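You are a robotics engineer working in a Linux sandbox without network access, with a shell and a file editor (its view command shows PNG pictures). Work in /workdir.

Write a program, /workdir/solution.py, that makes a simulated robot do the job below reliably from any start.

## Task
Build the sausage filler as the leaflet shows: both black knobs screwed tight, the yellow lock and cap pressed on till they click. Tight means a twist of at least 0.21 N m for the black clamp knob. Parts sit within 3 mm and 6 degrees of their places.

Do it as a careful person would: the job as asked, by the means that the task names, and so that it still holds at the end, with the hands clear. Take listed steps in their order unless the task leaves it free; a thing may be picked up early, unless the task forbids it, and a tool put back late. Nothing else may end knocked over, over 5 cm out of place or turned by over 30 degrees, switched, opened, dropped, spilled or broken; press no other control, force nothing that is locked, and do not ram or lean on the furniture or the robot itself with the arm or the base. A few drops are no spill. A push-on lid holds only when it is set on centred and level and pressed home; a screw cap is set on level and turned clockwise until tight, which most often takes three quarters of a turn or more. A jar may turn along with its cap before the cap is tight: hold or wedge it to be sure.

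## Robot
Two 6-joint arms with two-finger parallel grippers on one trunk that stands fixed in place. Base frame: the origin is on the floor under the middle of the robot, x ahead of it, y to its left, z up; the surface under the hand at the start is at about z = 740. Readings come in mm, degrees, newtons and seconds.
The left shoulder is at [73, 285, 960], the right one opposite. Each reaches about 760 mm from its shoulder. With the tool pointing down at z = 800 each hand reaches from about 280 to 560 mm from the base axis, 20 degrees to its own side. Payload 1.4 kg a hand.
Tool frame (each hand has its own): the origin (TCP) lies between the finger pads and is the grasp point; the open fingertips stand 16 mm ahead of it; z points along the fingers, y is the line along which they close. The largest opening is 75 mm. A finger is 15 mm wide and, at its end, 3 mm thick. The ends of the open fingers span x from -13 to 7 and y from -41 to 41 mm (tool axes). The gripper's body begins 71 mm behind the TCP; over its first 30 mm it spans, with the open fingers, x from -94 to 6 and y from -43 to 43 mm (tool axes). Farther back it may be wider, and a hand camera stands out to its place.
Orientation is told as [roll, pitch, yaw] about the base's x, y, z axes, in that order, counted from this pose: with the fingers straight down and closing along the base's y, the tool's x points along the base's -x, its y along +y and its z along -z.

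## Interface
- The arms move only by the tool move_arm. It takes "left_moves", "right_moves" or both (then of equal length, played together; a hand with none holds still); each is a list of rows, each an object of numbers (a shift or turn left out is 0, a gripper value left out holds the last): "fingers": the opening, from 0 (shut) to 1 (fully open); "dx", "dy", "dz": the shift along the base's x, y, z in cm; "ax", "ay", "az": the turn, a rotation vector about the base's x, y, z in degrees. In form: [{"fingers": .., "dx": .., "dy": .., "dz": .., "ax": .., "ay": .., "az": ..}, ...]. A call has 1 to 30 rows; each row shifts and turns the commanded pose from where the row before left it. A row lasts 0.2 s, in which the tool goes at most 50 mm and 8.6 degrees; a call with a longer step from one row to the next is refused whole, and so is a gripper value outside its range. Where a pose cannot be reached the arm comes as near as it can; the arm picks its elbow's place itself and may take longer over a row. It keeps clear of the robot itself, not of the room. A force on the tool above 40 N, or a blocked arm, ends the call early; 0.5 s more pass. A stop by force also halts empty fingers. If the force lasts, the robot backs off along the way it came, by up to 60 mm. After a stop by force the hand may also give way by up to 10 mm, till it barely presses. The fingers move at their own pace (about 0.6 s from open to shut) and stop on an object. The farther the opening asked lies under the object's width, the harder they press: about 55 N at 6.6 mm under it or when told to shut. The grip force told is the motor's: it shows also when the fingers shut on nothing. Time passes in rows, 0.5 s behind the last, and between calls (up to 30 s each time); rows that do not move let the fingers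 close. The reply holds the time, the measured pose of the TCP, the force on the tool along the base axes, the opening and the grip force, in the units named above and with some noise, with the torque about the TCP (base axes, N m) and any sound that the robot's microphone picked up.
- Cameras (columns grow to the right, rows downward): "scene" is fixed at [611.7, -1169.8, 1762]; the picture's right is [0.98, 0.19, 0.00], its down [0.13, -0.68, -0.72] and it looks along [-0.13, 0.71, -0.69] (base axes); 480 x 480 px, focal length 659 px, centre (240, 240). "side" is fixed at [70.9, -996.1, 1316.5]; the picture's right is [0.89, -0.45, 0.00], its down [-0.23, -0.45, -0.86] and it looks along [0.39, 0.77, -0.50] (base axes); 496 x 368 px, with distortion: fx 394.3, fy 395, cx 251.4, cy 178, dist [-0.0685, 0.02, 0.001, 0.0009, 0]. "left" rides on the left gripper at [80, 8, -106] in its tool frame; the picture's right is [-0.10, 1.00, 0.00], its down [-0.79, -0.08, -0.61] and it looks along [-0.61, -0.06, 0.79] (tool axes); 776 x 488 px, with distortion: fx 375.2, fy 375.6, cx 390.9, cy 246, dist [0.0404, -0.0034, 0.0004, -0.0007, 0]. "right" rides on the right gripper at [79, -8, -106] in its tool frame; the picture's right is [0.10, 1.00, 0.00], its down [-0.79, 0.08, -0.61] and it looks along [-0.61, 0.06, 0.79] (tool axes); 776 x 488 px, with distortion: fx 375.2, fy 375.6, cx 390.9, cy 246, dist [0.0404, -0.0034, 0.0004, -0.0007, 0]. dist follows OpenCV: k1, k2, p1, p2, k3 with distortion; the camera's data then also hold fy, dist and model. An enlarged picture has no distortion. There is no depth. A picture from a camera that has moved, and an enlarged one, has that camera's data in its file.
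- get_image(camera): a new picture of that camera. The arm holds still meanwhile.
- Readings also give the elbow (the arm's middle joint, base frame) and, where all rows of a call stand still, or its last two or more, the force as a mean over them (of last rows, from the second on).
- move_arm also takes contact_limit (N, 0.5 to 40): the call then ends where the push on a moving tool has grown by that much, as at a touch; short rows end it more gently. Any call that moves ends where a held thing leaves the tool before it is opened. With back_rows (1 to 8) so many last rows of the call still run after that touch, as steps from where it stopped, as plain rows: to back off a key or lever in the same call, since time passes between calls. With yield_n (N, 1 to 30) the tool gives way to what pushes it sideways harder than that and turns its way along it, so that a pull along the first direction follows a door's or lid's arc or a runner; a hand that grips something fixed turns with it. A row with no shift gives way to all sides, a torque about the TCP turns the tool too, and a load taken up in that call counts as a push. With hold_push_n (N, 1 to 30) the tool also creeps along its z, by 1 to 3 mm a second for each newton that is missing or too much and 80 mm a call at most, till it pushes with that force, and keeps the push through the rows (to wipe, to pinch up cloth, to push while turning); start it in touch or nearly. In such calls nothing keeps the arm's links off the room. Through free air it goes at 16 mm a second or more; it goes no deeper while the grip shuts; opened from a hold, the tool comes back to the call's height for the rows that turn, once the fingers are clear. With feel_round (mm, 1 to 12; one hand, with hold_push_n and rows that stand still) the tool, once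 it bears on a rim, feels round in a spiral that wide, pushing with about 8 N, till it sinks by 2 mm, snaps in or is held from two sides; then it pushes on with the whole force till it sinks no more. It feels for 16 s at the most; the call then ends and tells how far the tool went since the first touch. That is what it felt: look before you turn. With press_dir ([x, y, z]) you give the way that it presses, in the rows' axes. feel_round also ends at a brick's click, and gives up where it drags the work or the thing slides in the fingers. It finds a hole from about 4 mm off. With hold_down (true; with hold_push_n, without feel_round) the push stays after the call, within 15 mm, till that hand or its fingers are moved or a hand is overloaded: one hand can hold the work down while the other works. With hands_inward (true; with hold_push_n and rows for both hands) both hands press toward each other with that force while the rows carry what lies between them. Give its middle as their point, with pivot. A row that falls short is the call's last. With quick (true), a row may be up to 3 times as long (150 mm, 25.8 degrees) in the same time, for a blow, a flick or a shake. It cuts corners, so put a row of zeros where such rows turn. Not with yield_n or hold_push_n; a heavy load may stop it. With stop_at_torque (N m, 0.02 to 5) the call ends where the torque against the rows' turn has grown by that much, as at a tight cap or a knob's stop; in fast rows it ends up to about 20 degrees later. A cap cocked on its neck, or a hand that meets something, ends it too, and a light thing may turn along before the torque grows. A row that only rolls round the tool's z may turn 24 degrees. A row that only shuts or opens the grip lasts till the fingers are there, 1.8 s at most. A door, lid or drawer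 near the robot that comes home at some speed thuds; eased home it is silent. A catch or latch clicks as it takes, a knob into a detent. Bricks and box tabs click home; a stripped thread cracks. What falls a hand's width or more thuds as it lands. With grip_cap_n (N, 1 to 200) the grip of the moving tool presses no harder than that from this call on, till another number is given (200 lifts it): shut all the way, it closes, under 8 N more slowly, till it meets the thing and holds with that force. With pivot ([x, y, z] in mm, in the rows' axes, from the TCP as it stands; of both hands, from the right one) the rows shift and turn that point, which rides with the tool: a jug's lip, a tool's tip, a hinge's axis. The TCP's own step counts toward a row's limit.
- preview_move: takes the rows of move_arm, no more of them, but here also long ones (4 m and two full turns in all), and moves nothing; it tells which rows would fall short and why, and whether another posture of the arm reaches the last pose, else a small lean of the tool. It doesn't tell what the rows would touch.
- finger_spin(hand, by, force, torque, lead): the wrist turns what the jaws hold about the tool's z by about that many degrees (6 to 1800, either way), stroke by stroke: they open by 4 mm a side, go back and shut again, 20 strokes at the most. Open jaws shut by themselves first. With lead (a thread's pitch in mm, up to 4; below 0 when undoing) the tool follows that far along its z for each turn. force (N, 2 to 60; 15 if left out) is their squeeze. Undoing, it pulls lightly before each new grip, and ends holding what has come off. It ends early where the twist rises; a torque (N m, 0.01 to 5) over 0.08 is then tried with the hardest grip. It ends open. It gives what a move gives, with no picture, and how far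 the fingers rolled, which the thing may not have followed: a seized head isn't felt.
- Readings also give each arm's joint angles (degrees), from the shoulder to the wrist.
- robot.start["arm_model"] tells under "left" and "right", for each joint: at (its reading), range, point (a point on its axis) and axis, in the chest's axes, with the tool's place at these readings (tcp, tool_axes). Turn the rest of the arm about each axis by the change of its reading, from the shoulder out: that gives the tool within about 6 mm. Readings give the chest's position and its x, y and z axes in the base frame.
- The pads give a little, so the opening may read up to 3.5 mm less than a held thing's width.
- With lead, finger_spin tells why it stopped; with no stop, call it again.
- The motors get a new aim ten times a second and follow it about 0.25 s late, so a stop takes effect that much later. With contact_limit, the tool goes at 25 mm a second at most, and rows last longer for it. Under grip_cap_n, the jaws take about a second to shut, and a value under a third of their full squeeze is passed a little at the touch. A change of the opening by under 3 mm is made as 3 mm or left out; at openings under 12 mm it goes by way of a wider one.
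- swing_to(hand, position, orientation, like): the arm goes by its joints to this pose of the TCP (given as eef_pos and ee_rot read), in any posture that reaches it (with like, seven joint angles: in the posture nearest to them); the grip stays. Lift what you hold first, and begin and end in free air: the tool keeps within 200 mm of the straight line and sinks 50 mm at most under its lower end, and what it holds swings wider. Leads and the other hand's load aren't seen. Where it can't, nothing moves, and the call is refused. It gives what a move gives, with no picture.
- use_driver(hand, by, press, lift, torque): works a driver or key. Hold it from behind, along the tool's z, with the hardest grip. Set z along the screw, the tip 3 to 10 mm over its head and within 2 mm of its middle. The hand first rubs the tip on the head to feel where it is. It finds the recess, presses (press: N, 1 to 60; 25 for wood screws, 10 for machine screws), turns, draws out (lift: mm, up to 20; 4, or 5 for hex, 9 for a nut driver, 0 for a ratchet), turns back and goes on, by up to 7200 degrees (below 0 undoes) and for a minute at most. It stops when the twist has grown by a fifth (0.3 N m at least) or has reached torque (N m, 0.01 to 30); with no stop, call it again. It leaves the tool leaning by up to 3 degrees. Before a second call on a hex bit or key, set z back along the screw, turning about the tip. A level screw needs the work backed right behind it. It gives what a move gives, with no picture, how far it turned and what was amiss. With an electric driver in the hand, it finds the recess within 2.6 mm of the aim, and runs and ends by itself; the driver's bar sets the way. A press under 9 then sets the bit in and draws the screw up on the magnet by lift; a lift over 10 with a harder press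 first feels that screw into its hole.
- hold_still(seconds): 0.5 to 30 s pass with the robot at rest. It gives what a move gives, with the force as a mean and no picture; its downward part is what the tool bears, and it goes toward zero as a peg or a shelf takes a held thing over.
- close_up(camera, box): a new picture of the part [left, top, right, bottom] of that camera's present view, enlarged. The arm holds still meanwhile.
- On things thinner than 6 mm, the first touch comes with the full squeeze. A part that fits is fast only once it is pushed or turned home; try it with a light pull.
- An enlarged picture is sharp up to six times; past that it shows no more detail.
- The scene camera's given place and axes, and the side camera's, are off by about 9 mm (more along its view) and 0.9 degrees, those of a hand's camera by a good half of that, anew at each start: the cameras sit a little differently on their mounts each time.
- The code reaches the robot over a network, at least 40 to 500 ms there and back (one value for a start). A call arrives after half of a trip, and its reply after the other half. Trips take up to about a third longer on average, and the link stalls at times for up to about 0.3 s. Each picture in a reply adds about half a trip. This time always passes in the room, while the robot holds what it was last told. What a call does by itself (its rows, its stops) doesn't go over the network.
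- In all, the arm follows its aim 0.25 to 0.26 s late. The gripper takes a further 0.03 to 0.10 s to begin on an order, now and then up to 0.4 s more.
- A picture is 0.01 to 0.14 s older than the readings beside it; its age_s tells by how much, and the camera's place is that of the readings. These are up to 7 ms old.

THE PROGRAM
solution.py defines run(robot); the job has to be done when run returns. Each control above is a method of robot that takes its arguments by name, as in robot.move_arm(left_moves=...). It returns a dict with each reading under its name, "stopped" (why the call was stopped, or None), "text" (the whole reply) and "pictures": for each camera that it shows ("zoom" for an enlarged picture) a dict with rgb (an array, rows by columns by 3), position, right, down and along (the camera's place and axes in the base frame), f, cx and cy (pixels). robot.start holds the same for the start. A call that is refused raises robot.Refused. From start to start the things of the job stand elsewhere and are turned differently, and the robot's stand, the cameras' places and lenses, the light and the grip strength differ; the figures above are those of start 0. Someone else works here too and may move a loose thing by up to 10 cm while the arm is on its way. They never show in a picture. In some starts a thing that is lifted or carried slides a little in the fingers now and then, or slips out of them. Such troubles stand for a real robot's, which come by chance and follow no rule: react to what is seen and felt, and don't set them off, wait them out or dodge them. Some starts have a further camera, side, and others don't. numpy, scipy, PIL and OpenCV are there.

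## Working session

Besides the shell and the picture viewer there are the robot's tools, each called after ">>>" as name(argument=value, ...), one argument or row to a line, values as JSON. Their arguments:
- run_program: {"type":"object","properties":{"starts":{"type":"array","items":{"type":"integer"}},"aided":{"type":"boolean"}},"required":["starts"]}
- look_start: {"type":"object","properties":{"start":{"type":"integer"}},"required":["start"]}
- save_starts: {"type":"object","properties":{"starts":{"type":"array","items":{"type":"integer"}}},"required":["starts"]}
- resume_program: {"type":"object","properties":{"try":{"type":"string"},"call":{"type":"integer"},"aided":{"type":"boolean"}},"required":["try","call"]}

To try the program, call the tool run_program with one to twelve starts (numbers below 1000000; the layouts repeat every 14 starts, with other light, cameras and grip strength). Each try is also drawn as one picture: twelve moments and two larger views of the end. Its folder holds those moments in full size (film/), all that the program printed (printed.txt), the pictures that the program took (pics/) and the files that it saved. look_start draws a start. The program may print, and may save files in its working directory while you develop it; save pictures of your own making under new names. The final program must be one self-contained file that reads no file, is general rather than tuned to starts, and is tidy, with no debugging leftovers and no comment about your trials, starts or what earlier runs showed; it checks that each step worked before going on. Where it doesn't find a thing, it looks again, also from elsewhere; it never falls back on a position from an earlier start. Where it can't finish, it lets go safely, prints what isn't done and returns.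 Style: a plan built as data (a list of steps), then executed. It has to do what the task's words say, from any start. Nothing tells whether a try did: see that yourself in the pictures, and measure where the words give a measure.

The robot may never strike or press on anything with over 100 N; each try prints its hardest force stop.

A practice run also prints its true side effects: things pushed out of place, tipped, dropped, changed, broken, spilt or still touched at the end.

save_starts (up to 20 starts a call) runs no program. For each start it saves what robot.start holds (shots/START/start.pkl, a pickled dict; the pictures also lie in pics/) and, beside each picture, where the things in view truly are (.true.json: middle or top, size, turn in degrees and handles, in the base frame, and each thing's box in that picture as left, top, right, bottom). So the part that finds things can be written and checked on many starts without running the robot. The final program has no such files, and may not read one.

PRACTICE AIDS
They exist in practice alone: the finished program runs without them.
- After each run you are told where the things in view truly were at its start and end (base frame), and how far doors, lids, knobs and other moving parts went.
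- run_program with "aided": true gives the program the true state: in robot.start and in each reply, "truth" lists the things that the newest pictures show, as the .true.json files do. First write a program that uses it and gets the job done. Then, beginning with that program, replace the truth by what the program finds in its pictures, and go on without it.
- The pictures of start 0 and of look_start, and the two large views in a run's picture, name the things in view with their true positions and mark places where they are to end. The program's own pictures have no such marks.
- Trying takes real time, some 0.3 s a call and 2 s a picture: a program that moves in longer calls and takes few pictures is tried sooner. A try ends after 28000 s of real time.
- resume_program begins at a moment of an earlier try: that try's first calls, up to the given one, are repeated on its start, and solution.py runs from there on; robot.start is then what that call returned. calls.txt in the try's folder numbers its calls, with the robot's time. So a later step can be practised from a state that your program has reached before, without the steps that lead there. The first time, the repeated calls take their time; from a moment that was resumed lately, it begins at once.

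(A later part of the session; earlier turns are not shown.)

```bash
cd /workdir && cat src/m_skills.py | sed -n 381,744p; cat src/n_plan.py
```

```text
    def lay_down(self, move, hold):
        """Sets the held part down at the move's goal, with the tool at that pose on it."""
        arm, part, self.move = move.arm, move.arm.held, move
        self.travel(arm, arm.solve(shift(z=HOVER) @ move.goal @ hold))
        self.rise(arm, carry(move.goal, part.shape.skin)[:, 2].min() - 2 - part.skin[:, 2].min(), 6)
        self.let_go(arm, move.grip, HOVER)
        part.stance = move.goal
        part.lay(part.at)
        if not self.sight(arm, part, 16):
            raise Setback(f"the {part.kind.name} is not where it was laid")
        part.lay(part.at)

    def park(self, part, taken=False, step=None, depth=2):
        """Lays a part on a free spot outside the cells that are taken, other parts out of its way first."""
        scene, stage = self.scene, staged(step or last_fitting(part.kind), self.scene.site)
        for _ in range(4):
            others = [other for other in scene.loose if other is not part]
            move = plan_parking(self.arms, scene, part, taken | scene.bench(), scene.obstacles(), stage)
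            if move and self.take(part, move):
                return self.lay_down(move, move.grip.tool)
            if not move:
                move = depth and plan_parking(self.arms, scene, part, taken | scene.bench(), scene.obstacles(*others), stage)
                if not move:
                    break
                blockers, needed = in_the_way(move, HOVER, others)
                for blocker in blockers:
                    self.park(blocker, taken | needed, depth=depth - 1)
        raise Stuck(f"the {part.kind.name} cannot be moved")

    def uncover(self, kind):
        """Looks again for a part that has not been seen, then behind the larger loose parts."""
        covers = sorted(self.scene.loose, key=lambda part: -part.shape.reach)[:2]
        for cover in (None, *covers):
            if not self.scene.lying(kind):
                if cover in self.scene.loose:
                    self.park(cover, footprint(cover, 60))
                self.rest()
                self.look_round()
        if not self.scene.lying(kind):
            raise Setback(f"the {kind.name} is not to be seen")

    def fetch(self, step):
        """Takes a part for a step in such a way that it can be built in. Gives the move."""
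        scene = self.scene

        def easiest(*ignored):
            moves = [(plan_move(self.arms, part, stage.seat, stage.rise, *[scene.obstacles(part, *ignored)] * 2), part)
                     for part in scene.lying(step.kind)]
            return min(moves, key=lambda item: item[0].cost if item[0] else np.inf)

        self.uncover(step.kind)
        for _ in range(6):
            stage = staged(step, scene.base.at)
            move, part = easiest()
            if move and self.take(part, move):
                return move
            if not move:
                move, part = easiest(*scene.loose)
                others = [other for other in scene.loose if other is not part]
                blockers, needed = in_the_way(move, stage.rise, others) if move else ([], False)
                for blocker in blockers:
                    self.park(blocker, needed)
                if not blockers:
                    self.park(part, step=step)
        raise Setback(f"the {step.kind.name} cannot be taken")

    # ---- making room for the work

    def place_base(self, step):
        """Draws the base by its rods to where the hands can do all steps well, loose parts out of its way first."""
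        scene, needs = self.scene, bench_needs()
        for _ in range(5):
            hitches = ((draw, plan_hitch(self.arms, draw, scene.obstacles(scene.base, *draw.in_the_way)))
                       for draw in plan_draws(self.arms, scene, needs))
            draw = next((draw for draw, hitch in hitches if hitch), None)
            if draw is None:
                break
            scene.planned = draw.goal
            for part in draw.in_the_way:
                self.park(part, draw.swept)
            for part in crowded(self.arms, scene, scene.loose, draw.goal, 12):
                with contextlib.suppress(Stuck):
                    self.park(part, draw.swept)
            hitch = plan_hitch(self.arms, draw, scene.obstacles(scene.base))
            if hitch:
                self.pull(*hitch, draw)
        scene.planned = None

    def clear_bench(self, step):
        """Moves away the loose parts that the growing filler would shut in."""
        for part in crowded(self.arms, self.scene, self.scene.loose, self.scene.base.at, 4):
            with contextlib.suppress(Stuck):
                self.park(part)

    def pull(self, arm, tools, draw):
        """Holds a rod and leads it across the table, with more force where the hand stays behind."""
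        self.spread(arm, 34)
        self.travel(arm, arm.solve(tools[0]))
        self.glide(arm, tools[1], 8)
        self.rig.fingers(arm, 0)
        if abs(arm.opening - 2 * ROD_RADIUS + 1) > 3.5:
            raise Setback("the fingers missed the rod")
        way, force = (tools[-2] - tools[1])[:3, 3] / norm((tools[-2] - tools[1])[:3, 3]), 8.0
        for tool in (*tools[2:-1], *[tools[-2]] * 4):
            if (tools[-2] - arm.tool)[:3, 3] @ way < 4 or not self.glide(arm, tool, 7, free=False, force=force * way):
                break
            force = np.clip(force + 0.25 * (tool - arm.tool)[:3, 3] @ way, 0, 20)
        self.glide(arm, arm.tool, free=False)
        self.rig.fingers(arm, 34)
        self.scene.move_base(shift(*(arm.tool - tools[-2])[:2, 3]) @ draw.poses[-1])
        self.glide(arm, arm.tool @ inverse(tools[-2]) @ tools[-1], 8)
        self.rise(arm, 120, 20)
        self.overlook(arm)

    # ---- fitting

    def tool_for(self, arm, seat, height):
        return self.scene.base.at @ shift(z=height) @ seat @ inverse(arm.grip)

    def offset(self, part, seat):
        """Where a part is from its seat, in the base's axes."""
        return between(seat, inverse(self.scene.base.at) @ part.at)

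    def hover(self, arm, seat, entry, tolerance, free):
        """Holds a part just over an opening, such that the shoulder alone would lower it in."""
        mouth, point = arm.solve(self.tool_for(arm, seat, entry - 0.5)), arm.grip[:3, 3]
        self.settle(arm, arm.tools(self.dipped(arm, mouth, point, -4)), point, tolerance, 5 if free else 2, free)

    def dip(self, arm, seat, height):
        """Brings the held part to that height by the shoulder alone; the other joints stay stuck where they are."""
        goal = self.dipped(arm, arm.joints, arm.grip[:3, 3], self.offset(arm.held, seat)[2] - height)
        self.rig.follow({arm: np.array([arm.joints, goal])}, 2, free=False)

    def sidle(self, arm, seat, entry, attempt):
        """Sets a corner of the nozzle's flange between the slot's lips, and slides it along the back wall till it drops in.

        Tells whether the hand has the room for that, from one side or the other.
        """
        axes, obstacles = self.scene.base.at[:3, :3], self.scene.obstacles(arm.held)
        first = np.sign((arm.shoulder - arm.held.middle) @ axes[:, 0]) * (-1) ** attempt
        for side in (first, -first):
            tools = [self.tool_for(arm, shift(side * x, y) @ seat @ turn("z", side * roll), entry + z) for x, y, z, roll, _ in SIDLE]
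            joints = arm.solve(np.array(tools))
            if headroom(joints).min() > 1 and clearance(arm, joints, arm.opening, obstacles).min() > -4:
                self.glide(arm, tools[0], 4)
                self.settle(arm, tools[0], arm.grip[:3, 3], 1.0)
                for tool, (*_, push) in zip(tools[1:], SIDLE[1:]):
                    self.glide(arm, tool, 2, free=False, force=axes @ np.multiply(push, (side, 1, 1)))
                return True
        return False

    def stir(self, arm, seat):
        """Leads the held part round in a small spiral while it bears lightly on a rim."""
        ways = np.linspace(0.3, 1, 26)[:, None] * spins(9)[np.arange(26) % 9, :3, 0]
        ways[-1] = 0
        tool = self.tool_for(arm, seat, self.offset(arm.held, seat)[2] - 1)
        path = arm.solve(np.array([shift(*1.5 * way) @ tool for way in ways]))
        self.rig.send({arm: arm.aims(path, 1.8 * ways - 2.5 * UP)}, 3)

    def engage(self, arm, seat, entry, depth, host, free):
        """Sets the held part into an opening that begins at the entry's height; tries anew where it lands on the rim.

        Gives the seat, moved to where the host has the opening.
        """
        part, spot, aim = arm.held, seat[:3, 3] + entry * UP, seat
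        inside, play = max(entry - 3.5, depth + 1.5), 4 if depth < entry else 1.3
        for attempt in range(14):
            self.hover(arm, aim, entry, 2.0, free)
            if attempt % 4 == 3:
                self.watch(arm, spot, entry)
            if not self.compare(arm, part, spot, host):
                self.watch(arm, spot, entry)
                if not self.compare(arm, part, spot, host):
                    raise Setback(f"the {part.kind.name} cannot be made out over the base")
            change = host.seat @ inverse(host.place) if host else np.eye(4)
            aim = nudged(seat, (*(carry(change, spot) - spot)[:2], 0, 0, 0, bearing(change[:, 0]) * (part.kind is WHEEL)))
            if part.kind is not NOZZLE or not self.sidle(arm, aim, entry, attempt):
                scatter = CHANCE.normal(0, min(0.12 * attempt, 0.7) * (depth < entry), 2)
                self.hover(arm, shift(*scatter) @ aim, entry, 0.6, free)
                self.dip(arm, aim, depth)
                if self.offset(part, aim)[2] > inside and depth < entry:
                    self.stir(arm, aim)
                if self.offset(part, aim)[2] > inside:
                    self.dip(arm, aim, depth)
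            offset = self.offset(part, aim)
            if offset[2] < inside and norm(offset[:2]) < play:
                return aim
            self.dip(arm, aim, entry + 5)
        raise Setback(f"the {part.kind.name} does not go in")

    def lower(self, arm, seat, height):
        """Slides the engaged part down to that height, a short way at a time. Tells whether it got near."""
        push, offset = 0, self.offset(arm.held, seat)
        while offset[2] > height + 2 and push < 10:
            aside, before = self.scene.base.at[:3, :2] @ offset[:2], offset[2]
            self.glide(arm, shift(*aside / 2) @ self.tool_for(arm, seat, max(height, before - 14)), 5,
                       free=False, force=-push * UP)
            offset = self.offset(arm.held, seat)
            push += 3 * (offset[2] > before - 4)
        return offset[2] < height + 6

    def insert(self, arm, step, seat):
        """Lowers the held part from over its seat onto it. Tells whether it got there."""
        self.compare(arm, arm.held, seat[:3, 3] + step.entries[0] * UP)
        self.glide(arm, self.tool_for(arm, seat, step.entries[0] + 4), 4)
        for entry, after, host in zip(step.entries, (*step.entries[1:], None), (*step.hosts, None, None)):
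            floor = after + 3 if after else step.stop + step.drop
            host = next((part for part in self.scene.built if part.kind is host), None)
            aim = self.engage(arm, seat, entry, max(entry - 6, floor), host, entry == step.entries[0])
            if not self.lower(arm, aim, floor):
                return False
        if step.kind is WHEEL:
            self.square_up(arm, seat, host)
        return True

    def square_up(self, arm, seat, piston):
        """Turns the wheel to and fro by its play on the spindle, so that both end square to the base."""
        for yaw in (6, -6, 0):
            self.glide(arm, self.tool_for(arm, seat @ turn("z", yaw), 1), 8, free=False)
        piston.seat = piston.place

    def left_at_work(self, step):
        """Looks whether a part that is missed, or was last seen there, lies at the step's seat. Gives it and a move for it."""
        scene, stage = self.scene, staged(step, self.scene.base.at)
        near = [part for part in scene.lying(step.kind) if part.middle[2] > TABLE + 25 and scene.base.gaps(part.skin).min() < 60]
        if not self.troubled or not near and not scene.lacks(step.kind):
            return None
        scene.parts = [part for part in scene.parts if part not in near]
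        part = Part(step.kind, stage.seat)
        move = plan_move(self.arms, part, stage.seat, stage.rise, *[scene.obstacles()] * 2)
        if not move:
            return None
        arm, part.at = move.arm, move.goal
        self.spread(arm, freed(move.grip))
        self.travel(arm, arm.solve(shift(z=30) @ move.goal @ move.grip.tool))
        self.watch(arm, step.seat[:3, 3] + step.entries[0] * UP, stage.rise)
        if self.inspect(arm, part, [*(other.at for other in near), move.goal, shift(z=-step.release) @ move.goal]):
            view = self.rig.look(arm)
            if judge(view, hue_mask(view, part.kind.hue), part.kind, part.at, [*arm.hand(), *scene.bodies()], 2.5)[0] > 0.4:
                scene.parts.append(part)
                return part, move
        return None

    def bring(self, step):
        """Fetches a part and holds it over its seat. Gives it and its move."""
        move = self.fetch(step)
        arm, self.rig.clicked = move.arm, False
        self.travel(arm, arm.solve(shift(z=step.entries[0] + 14 - step.release) @ move.goal @ inverse(arm.grip)))
        self.sight_held(arm, 8)
        self.watch(arm, step.seat[:3, 3] + step.entries[0] * UP, step.entries[0] + 14)
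        return arm.held, move

    def fit_part(self, step):
        """Sets a part on its seat, and mends that as long as it does not sit well."""
        part, move = self.left_at_work(step) or self.bring(step)
        arm, top = move.arm, step.entries[0] + 14
        seat = nearest_turn(step.kind, step.seat, inverse(self.scene.base.at) @ move.goal)
        for _ in range(4):
            if arm.held and not self.insert(arm, step, seat):
                self.rise(arm, top - self.offset(part, seat)[2], 6)
                continue
            if arm.held:
                self.let_go(arm, move.grip, 30)
            if not self.inspect(arm, part, [part.at, self.scene.base.at @ seat]):
                raise Setback(f"the {part.kind.name} is not to be seen on its seat")
            offset = self.offset(part, seat)
            if sits_well(offset, step):
                part.place, part.seat = seat, nudged(seat, offset * (0, 0, step.stop > 0, 0, 0, part.kind is PISTON))
                return
            if step.kind is RING:
                arm = self.nudge(part, seat)
            else:
                self.grasp(arm, part, replace(move.grip, skew=None), top - offset[2])
        raise Setback(f"the {part.kind.name} does not sit well")

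    def nudge(self, ring, seat):
        """Pushes a ring that hangs on the cup's ledge from within towards its low side. Gives the arm that did it."""
        way, floor = unit(ring.at[:3, 2] * (1, 1, 0)), carry(self.scene.base.at, seat[:3, 3])
        arm, tool = plan_press(self.arms, floor + 2 * UP + 6 * way, self.scene.obstacles(ring), 36)
        tool = shift(*-2 * UP - 6 * way) @ self.come_over(arm, tool, 36, 30)
        self.glide(arm, tool, 4, free=False, force=-1.5 * UP)
        self.glide(arm, shift(*(15 - 6 * abs(way @ tool[:3, 1])) * way) @ tool, 2, free=False, force=2 * way - 1.5 * UP)
        self.glide(arm, tool, 3, free=False)
        self.rise(arm, 45)
        self.watch(arm, seat[:3, 3], 0)
        return arm

    def inspect(self, arm, part, guesses):
        """Finds a part that was let go at the work, at one of these poses. Tells whether it was made out."""
        for part.at in guesses[::-1]:
            spot = carry(inverse(self.scene.base.at) @ part.at, part.shape.middle)
            if self.compare(arm, part, spot + part.shape.middle[2] * (part.kind is not NOZZLE) * UP):
                return True
        return False

    # ---- pressing and screwing

    def come_over(self, arm, tool, gap, height):
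        """Brings the empty hand to that height over a pose at the work. Gives that pose as the hand then sees it."""
        on_base = inverse(self.scene.base.at) @ tool
        self.spread(arm, gap)
        self.travel(arm, arm.solve(shift(z=height) @ tool))
        if not self.sight_work(arm):
            raise Setback("the base is not where it was")
        return self.scene.base.at @ on_base

    def press(self, step):
        """Presses a part home with the shut fingertips, harder and harder till it clicks."""
        part = self.scene.part_on(step.seat)
        arm, tool = plan_press(self.arms, carry(part.at, (0, 0, part.shape.high[2])), self.scene.obstacles(part))
        tool = self.come_over(arm, tool, 0, 15)
        self.settle(arm, shift(z=5) @ tool, np.array([0, 0, 16.0]), 1.0)
        self.glide(arm, shift(z=-1) @ tool, 2, free=False)
        home = shift(z=-self.offset(part, part.place)[2]) @ tool
        for force in (8, 15, 22, 29, 36, 44):
            if self.rig.clicked or not self.glide(arm, home, 2, rest=4, free=False, force=-force * UP):
                break
        self.glide(arm, arm.tool, rest=5, free=False)
        self.rise(arm, 25)
        if not self.rig.clicked:
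            raise Setback(f"the {part.kind.name} has not clicked")
        part.seat = part.place

    def tighten(self, step):
        """Screws a knob down stroke by stroke till the twist shows that it is tight."""
        scene, rig, knob = self.scene, self.rig, self.scene.part_on(step.seat)
        arm, tools = plan_strokes(self.arms, scene.base.at @ knob.place, scene.obstacles(knob))
        middle = len(tools) // 2
        tools = self.come_over(arm, tools[middle], 46, 26) @ inverse(tools[middle]) @ tools
        self.glide(arm, tools[middle], 6)

        def swing_to(last):
            first = np.argmin([norm(between(arm.tool, tool)) for tool in tools])
            passed = np.linspace(first, last, abs(last - first) + 1).astype(int)
            rig.follow({arm: np.vstack([arm.joints, arm.solve(tools[passed])])}, 48)

        for _ in range(13 * 72 // len(tools)):
            swing_to(0)
            self.settle(arm, tools[0], np.array([0, 0, 10.0]), 1.5, 3)
            rig.fingers(arm, 0)
            if abs(arm.opening - 28.5) > 4:
                raise Setback("the fingers missed the knob")
            rig.follow({arm: arm.solve(tools[:3])}, 30, 1, free=False, force=-1.5 * UP)
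            loose = arm.torque[2] < 0.3 and rig.follow({arm: arm.solve(tools[2:])}, 44, 1, free=False, force=-1.5 * UP,
                                                       stop_at_torque=0.22)
            tight = (not loose or arm.torque[2] > 0.3) and self.wring(arm, scene.base.at @ knob.place)
            self.glide(arm, arm.tool, free=False)
            rig.fingers(arm, 44)
            if tight:
                swing_to(middle)
                self.rise(arm, 26)
                knob.seat = knob.place
                return
        raise Setback("the knob does not get tight")

    def wring(self, arm, axis):
        """Turns on a little about an upright axis. Tells whether the twist rose to that of a tight knob."""
        start, twists = inverse(axis) @ arm.tool, []
        for angle in np.arange(2, 15, 2):
            self.rig.send({arm: arm.aims(arm.solve([axis @ turn("z", -angle) @ start]))}, 3)
            twists.append(arm.torque[2])
            if min(twists[-2:]) > 0.42:
                break
        return np.sort(twists)[-2:].mean() > 0.33


# ---------------------------------------------------------------- the plan

@dataclass(eq=False)
class Step:
    """A step of the leaflet: a part and its seat on the base.

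    Heights over the seat: where the part has to find its way into an opening (which a host may have), where it
    stops till it is pressed or screwed home, and how far it drops when the fingers cannot follow it down.
    """
    action: str
    kind: Kind = None
    seat: np.ndarray = None
    entries: tuple = ()
    hosts: tuple = ()
    stop: float = 0.0
    drop: float = 0.0

    def __str__(self):
        return self.action.replace("_", " ") + (f" ({self.kind.name})" if self.kind else "")

    @property
    def release(self):
        return max(self.stop + self.drop, 2.5)


PLAN = [
    Step("survey"),
    Step("place_base"),
    Step("clear_bench"),
    Step("fit_part", NOZZLE, NOZZLE_SEAT, (44,)),
    Step("fit_part", LOCK, LOCK_SEAT, (7,), stop=2.0),
    Step("press", LOCK, LOCK_SEAT),
    Step("fit_part", RING, shift(z=CUP_FLOOR), (15.5,), drop=15.5),
    Step("fit_part", BARREL, shift(z=CUP_FLOOR + 4), (8,)),
    Step("fit_part", PISTON, shift(z=CUP_FLOOR + 4), (110,), (BARREL,)),
    Step("fit_part", BRIDGE, shift(z=169.2), (69, 43, 34), (PISTON, PISTON)),
    Step("fit_part", WASHER, shift(ROD_X, 0, 179), (24,)),
    Step("fit_part", WASHER, shift(-ROD_X, 0, 179), (24,)),
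    Step("fit_part", KNOB, KNOB_SEATS[0], (20,), stop=8.0),
    Step("tighten", KNOB, KNOB_SEATS[0]),
    Step("fit_part", KNOB, KNOB_SEATS[1], (20,), stop=8.0),
    Step("tighten", KNOB, KNOB_SEATS[1]),
    Step("fit_part", WHEEL, shift(z=212), (26, 16), (PISTON, PISTON)),
    Step("fit_part", CAP, CAP_SEAT, (12,), (PISTON,), 3.0),
    Step("press", CAP, CAP_SEAT),
    Step("rest"),
]


def run(robot):
    builder = Builder(robot)
    for k, step in enumerate(PLAN):
        if not builder.do(step):
            builder.give_up()
            print("Not done:", ", ".join(map(str, PLAN[k:])))
            return
    print("The sausage filler is built.")
```

```bash
cd /workdir && cat src/i_rig.py src/k_scene.py
```

```text
# ---------------------------------------------------------------- the robot's controls

class Rig:
    """The robot with both arms, driven by joint paths."""

    def __init__(self, robot):
        self.robot = robot
        self.arms = [Arm(name, robot.start) for name in ("left", "right")]
        self.clicked = False

    def other(self, arm):
        return self.arms[arm is self.arms[0]]

    def call(self, control, moving, **arguments):
        """Runs a control and takes in its readings. Tells whether it ran to its end."""
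        reply = getattr(self.robot, control)(**arguments)
        ended = not reply["stopped"] and not re.search("commanded pose is now|out of reach", reply["text"])
        for arm in self.arms:
            arm.read(reply, arm in moving and not ended)
        self.clicked |= bool(re.search("heard:.*(click|snap)", reply["text"]))
        for arm in moving:
            if arm.held and "left the tool" in reply["text"]:
                raise Setback(f"the {arm.held.kind.name} has slipped from the fingers")
        return ended

    def regain(self, arm):
        """Sets the arm's aim anew: after a stop it is known only to within the joints' friction."""
        told = chain(arm.side, arm.aim)[0] @ FINGERS_DOWN
        with contextlib.suppress(self.robot.Refused):
            arm.astray = not self.call("swing_to", [arm], hand=arm.name, position=told[:3, 3].tolist(),
                                       orientation=Rotation.from_matrix(told[:3, :3]).as_euler("xyz", degrees=True).tolist(),
                                       like=np.insert(arm.aim, 2, 0).tolist())

    def send(self, aims, rest=0, **options):
        """Leads arms through their aims together and lets them rest for some rows."""
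        rows = {arm: arm.rows(path) for arm, path in aims.items()}
        count = max(map(len, rows.values())) + rest
        for arm, path in aims.items():
            rows[arm] += [{}] * (count - len(rows[arm]))
            arm.aim = path[-1]
        return all(self.call("move_arm", aims, **{arm.name + "_moves": rows[arm][k:k + 30] for arm in aims}, **options)
                   for k in range(0, count, 30))

    def follow(self, paths, pace=35.0, rest=3, free=True, force=(0, 0, 0), **options):
        """Leads arms along joint paths; free tells that they touch nothing."""
        spread = paced([arm.side for arm in paths], list(paths.values()), pace)
        ended = self.send({arm: arm.aims(path, force) for arm, path in zip(paths, spread)}, rest, **options)
        for arm in paths:
            if free and not arm.astray:
                arm.learn()
        return ended

    def swing(self, goals, rest=3):
        """Leads arms together straight to these joint angles."""
        return self.follow({arm: np.linspace(arm.joints, goal, 40) for arm, goal in goals.items()}, rest=rest)

    def fingers(self, arm, gap, **options):
        row = {"fingers": float(np.clip(gap / WIDEST, 0, 1))}
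        return self.call("move_arm", [arm], **{arm.name + "_moves": [row]}, **options)

    def picture(self, arm, points=None):
        """A picture of the hand's camera, enlarged as far as it still holds these points."""
        zoom = 1.0
        if points is not None:
            local = carry(inverse(arm.tool @ arm.mount), points)
            focal, centre, size = arm.lens
            pixels = (local[:, :2] / np.maximum(local[:, 2:], 20) * focal + centre).clip(0, size)
            zoom = min(5.0, (size / (np.ptp(pixels, axis=0) + 30)).min())
        if zoom < 1.25:
            picture = self.robot.get_image(camera=arm.name)["pictures"][arm.name]
        else:
            half = size / zoom / 2
            middle = ((pixels.min(0) + pixels.max(0)) / 2).clip(half, size - half)
            picture = self.robot.close_up(camera=arm.name, box=np.r_[middle - half, middle + half].tolist())["pictures"]["zoom"]
        arm.locate(camera_pose(picture) @ inverse(arm.told_mount))
        return picture

    def look(self, arm, points=None):
        picture = self.picture(arm, points)
        return arm.view(picture)


# ---------------------------------------------------------------- what stands where

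CELL, CORNER, CELLS = 4.0, np.array([100.0, -800.0]), (225, 400)
GROUND = np.dstack([*np.meshgrid(*(low + CELL * np.arange(n) for low, n in zip(CORNER, CELLS))),
                    np.full(CELLS[::-1], TABLE)])


def on_map(image, points):
    cells = np.rint((np.asarray(points)[..., :2] - CORNER) / CELL).astype(int).clip(0, np.subtract(CELLS, 1))
    return image[cells[..., 1], cells[..., 0]]


def morph(mask, operation, size):
    disc = cv2.getStructuringElement(cv2.MORPH_ELLIPSE, (size, size))
    return cv2.morphologyEx(mask.astype(np.uint8), operation, disc) > 0


def floor_maps(shots):
    """For each cell of the table: how far the pictures agree that it is bare, and that it bears wood."""
    bare, wood, seen = np.zeros((3, *CELLS[::-1]))
    for shot in shots:
        view = view_of(shot)
        edges = cv2.morphologyEx(cv2.GaussianBlur(view.tone[..., 1], (0, 0), 1), cv2.MORPH_GRADIENT, np.ones((3, 3)))
        plain = morph(hue_mask(view, "grey") & (edges < 0.065), cv2.MORPH_OPEN, 7)
        weight = (view.project(GROUND)[1] > 50) * (300 / np.linalg.norm(GROUND - view.eye, axis=2)) ** 3
        for total, mask, level in ((bare, plain, 0), (wood, hue_mask(view, "wood"), 7), (seen, view.clear, 0)):
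            total += weight * from_above(view, mask.astype(np.float32), TABLE + level, CORNER, CELLS, CELL)
    return bare / (seen + 1e-3), wood / (seen + 1e-3)


def table_top(bare):
    """The cells of the table: the hull of the largest bare patch."""
    patches = cv2.findContours(morph(bare > 0.6, cv2.MORPH_OPEN, 7).astype(np.uint8), cv2.RETR_EXTERNAL,
                               cv2.CHAIN_APPROX_SIMPLE)[0]
    hull = cv2.convexHull(max(patches, key=cv2.contourArea))
    return cv2.fillConvexPoly(np.zeros(bare.shape, np.uint8), hull, 1) > 0


def find_leaflet(bare):
    """The leaflet: a straight foot with bare table before it and print behind it."""
    dark, reach, best = (1 - bare).astype(np.float32), 64, (-1, None)
    offsets = np.dstack(np.meshgrid(*[CELL * np.arange(-reach, reach + 1)] * 2))
    for yaw in range(-70, 71, 2):
        depth, along = np.moveaxis(offsets @ turn("z", yaw)[:2, :2], 2, 0)
        strips = [((depth > low) & (depth < high) & (np.abs(along) < 210)).astype(np.float32)
                  for low, high in ((-24, -10), (-4, 4), (10, 110))]
        before, foot, behind = (cv2.filter2D(dark, -1, strip / strip.sum()) for strip in strips)
        score = (foot - before) * np.minimum(np.minimum(behind, 0.9 - behind), 0.3)
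        row, column = np.unravel_index(score.argmax(), score.shape)
        if score[row, column] > best[0]:
            best = (score[row, column], shift(*GROUND[row, column]) @ turn("z", yaw))
    return Body(LEAFLET, best[1])


class Part(Body):
    """A part of the filler. Once built in, it has a place on the base and a seat, where it was seen to sit."""

    def __init__(self, kind, at):
        super().__init__(kind.shape, at)
        self.kind, self.stance, self.place, self.seat = kind, at, None, None

    def lay(self, at):
        """Puts the part there and turns it that way, but as high and as upright as its stance has it."""
        spin = (at @ inverse(self.stance))[:2, :2]
        self.at = turn("z", bearing((spin[0, 0] + spin[1, 1], spin[1, 0] - spin[0, 1]))) @ self.stance
        self.at[:2, 3] = at[:2, 3]


def judge(view, mask, kind, at, others, play=5.0):
    """Fits a lying part to a view. Gives the edges' support, the share of the part in view, and the pose."""
    body = Body(kind.shape, at, (play, play, 0.7, 1, 1, 6))
    skin = carry(at, kind.shape.skin[:150])
    share = view.sees(skin, others).mean()
    if share < 0.4:
        return 0.0, 0.0, at
    support = fit([view], [body], others, (play, 2.5, 1.2))[0][0]
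    skin = carry(body.at @ inverse(at), skin)
    pixels = view.project(skin[view.sees(skin, (body, *others))])[0].astype(int)
    hue = mask[pixels[:, 1], pixels[:, 0]].mean() if len(pixels) else 0.0
    return support * min(hue / 0.55, 1), share, body.at


def spot_parts(view, mask, kind, stances, spot, reach, others, least=0.2):
    """The poses round a spot at which one view may show such a part, with their support."""
    found, tried = [], []
    step = float(np.clip(kind.shape.reach / 12, 1.5, 3))
    for score, at in scan(view, kind.shape, mask.astype(np.uint8), stances, spot, reach, step)[:40]:
        if len(tried) < 3 and score > least and all(norm(between(at, old) * (1, 1, 1, .3, .3, .3)) > 12 for old in tried):
            tried.append(at)
            least = max(least, 0.7 * score)
            support, _, at = judge(view, mask, kind, at, others)
            found.append((support, at))
    return [item for item in found if item[0] > 0.45]


def lying(kind, level):
    return shift(z=TABLE + level) @ kind.yaws @ kind.lying


def find_parts(shots, stances, marks, others, depth):
    """Looks for the kinds of parts, in their stances, in the best few pictures of each marked patch of the table.

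    Gives parts, each with how well all pictures bear it out.
    """
    spots, counts = np.unique(np.round(GROUND[marks][:, :2] / 100) * 100, axis=0, return_counts=True)
    spots, sights, guesses = spots[counts > 5], [], []
    if not len(spots) or not stances:
        return []
    corners = np.array([around((*spot, TABLE + 20), np.array([50, 50, 20])) for spot in spots])
    for shot in shots:
        view = view_of(shot)
        seen = view.sees(corners.reshape(-1, 3), others).reshape(len(spots), -1).mean(1)
        sights.append(np.sqrt(seen) / np.linalg.norm(corners.mean(1) - view.eye, axis=1))
    for shot, sight in zip(shots, sights):
        view = view_of(shot)
        masks = {hue: hue_mask(view, hue) for hue in {kind.hue for kind in stances}}
        for spot, kind in itertools.product(spots[sight > np.sort(sights, 0)[-depth - 1]], stances):
            found = spot_parts(view, masks[kind.hue], kind, stances[kind], spot, 58, others)
            guesses += [(support, Part(kind, at)) for support, at in found]
    kept = []
    for _, part in sorted(guesses, key=lambda guess: -guess[0]):
        if all(old.kind is not part.kind or norm(old.middle - part.middle) > 6 for old in kept):
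            kept.append(part)
    return sorted(zip(merits(shots, kept, others, 0.0), kept), key=lambda item: -item[0])


def merits(shots, parts, others, trust):
    """How well the pictures bear each part out; one that they hardly show gets the trust."""
    sums = np.tile((0.1 * trust, 0.1), (len(parts), 1))
    for view in map(view_of, shots if parts else ()):
        masks = {hue: hue_mask(view, hue) for hue in {part.kind.hue for part in parts}}
        for total, part in zip(sums, parts):
            support, share, _ = judge(view, masks[part.kind.hue], part.kind, part.at, [b for b in others if b is not part])
            total += share * (300 / norm(part.middle - view.eye)) ** 2 * np.array([support, 1])
    return sums[:, 0] / sums[:, 1]


def footprint(body, margin):
    """The cells of the table that lie under a body or near it."""
    cells = np.rint((body.skin[:, :2] - CORNER) / CELL).astype(np.int32)
    mask = cv2.fillConvexPoly(np.zeros(CELLS[::-1], np.uint8), cv2.convexHull(cells), 1)
    return morph(mask, cv2.MORPH_DILATE, 2 * int(margin / CELL) + 1)


def distance_map(free):
    return cv2.distanceTransform(free.astype(np.uint8), cv2.DIST_L2, 5) * CELL - CELL / 2


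class Boards:
    """The low wooden rests, as far as the floor map shows them."""

    def __init__(self, wood):
        self.away = distance_map(~wood)

    def gaps(self, points):
        return np.maximum(on_map(self.away, points), points[:, 2] - TABLE - 15)


class Scene:
    """Where things stand, as last seen."""

    def __init__(self, base):
        self.base, self.parts = Body(BASE, base), []
        self.leaflet = self.wood = self.boards = self.room = self.planned = None
        self.rests = {}

    @property
    def built(self):
        return [part for part in self.parts if part.seat is not None]

    @property
    def loose(self):
        return [part for part in self.parts if part.seat is None]

    def lying(self, kind):
        return [part for part in self.loose if part.kind is kind]

    def part_on(self, seat):
        return min(self.built, key=lambda part: norm((part.place - seat)[:3, 3]))

    def move_base(self, at):
        self.base.at = at
        for part in self.built:
            part.at = at @ part.seat

    def work(self, *without):
        """The base and what is built on it, as one body that stands level."""
        whole = Group([Body(BASE, np.eye(4)), *(Body(part.shape, part.seat) for part in self.built if part not in without)])
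        return Body(whole, shift(*self.base.at[:3, 3]) @ turn("z", bearing(self.base.at[:, 0])), (3, 3, 3, 0.25, 0.25, 0.7))

    def bodies(self, *without):
        return [body for body in (self.base, self.leaflet, *self.rests.values(), *self.parts) if body not in without]

    def obstacles(self, *without):
        return [body for body in (self.boards, *self.bodies()) if body not in without]

    @property
    def site(self):
        """The base's pose for the work on it."""
        return self.base.at if self.planned is None else self.planned

    def bench(self):
        """The cells of the table that the work on the base needs."""
        return footprint(Body(BASE, self.site), 40) | footprint(Body(NOZZLE.shape, self.site @ NOZZLE_SEAT), 40)

    def lacks(self, kind):
        return kind.count - sum(part.kind is kind for part in self.parts)

    def take_in(self, shots):
        """Finds the loose parts anew in pictures of the whole table and, the first time, what else stands on it."""
        bare, wood = floor_maps(shots)
        top, first = table_top(bare), self.leaflet is None
        self.leaflet = self.leaflet or find_leaflet(bare)
        self.parts = self.built + list(itertools.compress(self.loose, merits(shots, self.loose, self.bodies(), 1.0) > 0.5))
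        reach = np.minimum(*(np.linalg.norm(GROUND[..., :2] - SHOULDER[:2] * (1, side), axis=2) for side in (1, -1)))
        marks = (bare < 0.72) & (reach < 770) & (GROUND[..., 0] > 180) & morph(top, cv2.MORPH_ERODE, 5)
        known = [footprint(body, 8 if body is self.leaflet else 12) for body in (self.leaflet, self.base, *self.loose)]
        marks = morph(marks & ~np.any(known, 0), cv2.MORPH_OPEN, 3)
        for kinds, depth in ((KINDS[:-2], 2), (KINDS[-2:], 2), (KINDS, 8)):
            stances = {kind: lying(kind, kind.perch * (first or depth == 2)) for kind in kinds if self.lacks(kind)}
            for merit, part in find_parts(shots, stances, marks, self.bodies(), depth):
                apart = all(min(old.distance(part.skin).min(), part.distance(old.skin).min()) > -3 for old in self.parts)
                apart &= all(norm(old.middle - part.middle) > 18 for old in self.parts)
                if merit > 0.5 and apart and self.lacks(part.kind):
                    part.stance = stances[part.kind][0]
                    part.lay(part.at)
                    self.parts.append(part)
                    marks &= ~footprint(part, 14)
            marks &= ~morph(wood > 0.3, cv2.MORPH_DILATE, 3)
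        if first:
            self.map_out(shots, top, wood > 0.3)
        perched = [footprint(part, 26) for part in self.loose if on_map(self.wood, part.skin).mean() > 0.15]
        self.boards = Boards(self.wood & ~np.any(perched, 0))

    def map_out(self, shots, top, wood):
        """Notes the rests, and how far each cell of the table is from them, the leaflet and the table's edge."""
        for part in self.parts:
            level = levelled(part.at)
            if part.kind is BRIDGE:
                self.rests[BRIDGE] = Body(BRIDGE_REST, level)
            if part.kind is RING:
                self.rests[RING] = find_seal_board(shots, level, self.bodies())
            if part.kind.hue == "yellow":
                wood &= ~footprint(part, 12)
        fixed = np.any([footprint(body, 0) for body in (self.leaflet, *self.rests.values())], 0)
        wood = morph(morph(wood & ~morph(fixed, cv2.MORPH_DILATE, 9), cv2.MORPH_CLOSE, 5), cv2.MORPH_OPEN, 5)
        self.wood = wood
        self.room = distance_map(top & ~wood & ~fixed & (GROUND[..., 0] > 175))


def find_seal_board(shots, guess, others):
    """The square board under the ring."""
    tries = [Body(SEAL_BOARD, guess @ turn("z", yaw)) for yaw in range(0, 90, 10)]
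    merits = np.zeros(len(tries))
    for view in map(view_of, shots):
        if view.sees(tries[0].skin[:100], others).mean() > 0.5 and norm(guess[:3, 3] - view.eye) < 550:
            for k, board in enumerate(tries):
                support, count = fit([view], [Body(SEAL_BOARD, board.at, (3, 3, 1, 1, 1, 4))], others, (5, 2.5, 1.2))[0]
                merits[k] += support * count
    return tries[int((2 * merits + np.roll(merits, 1) + np.roll(merits, -1)).argmax())]
```

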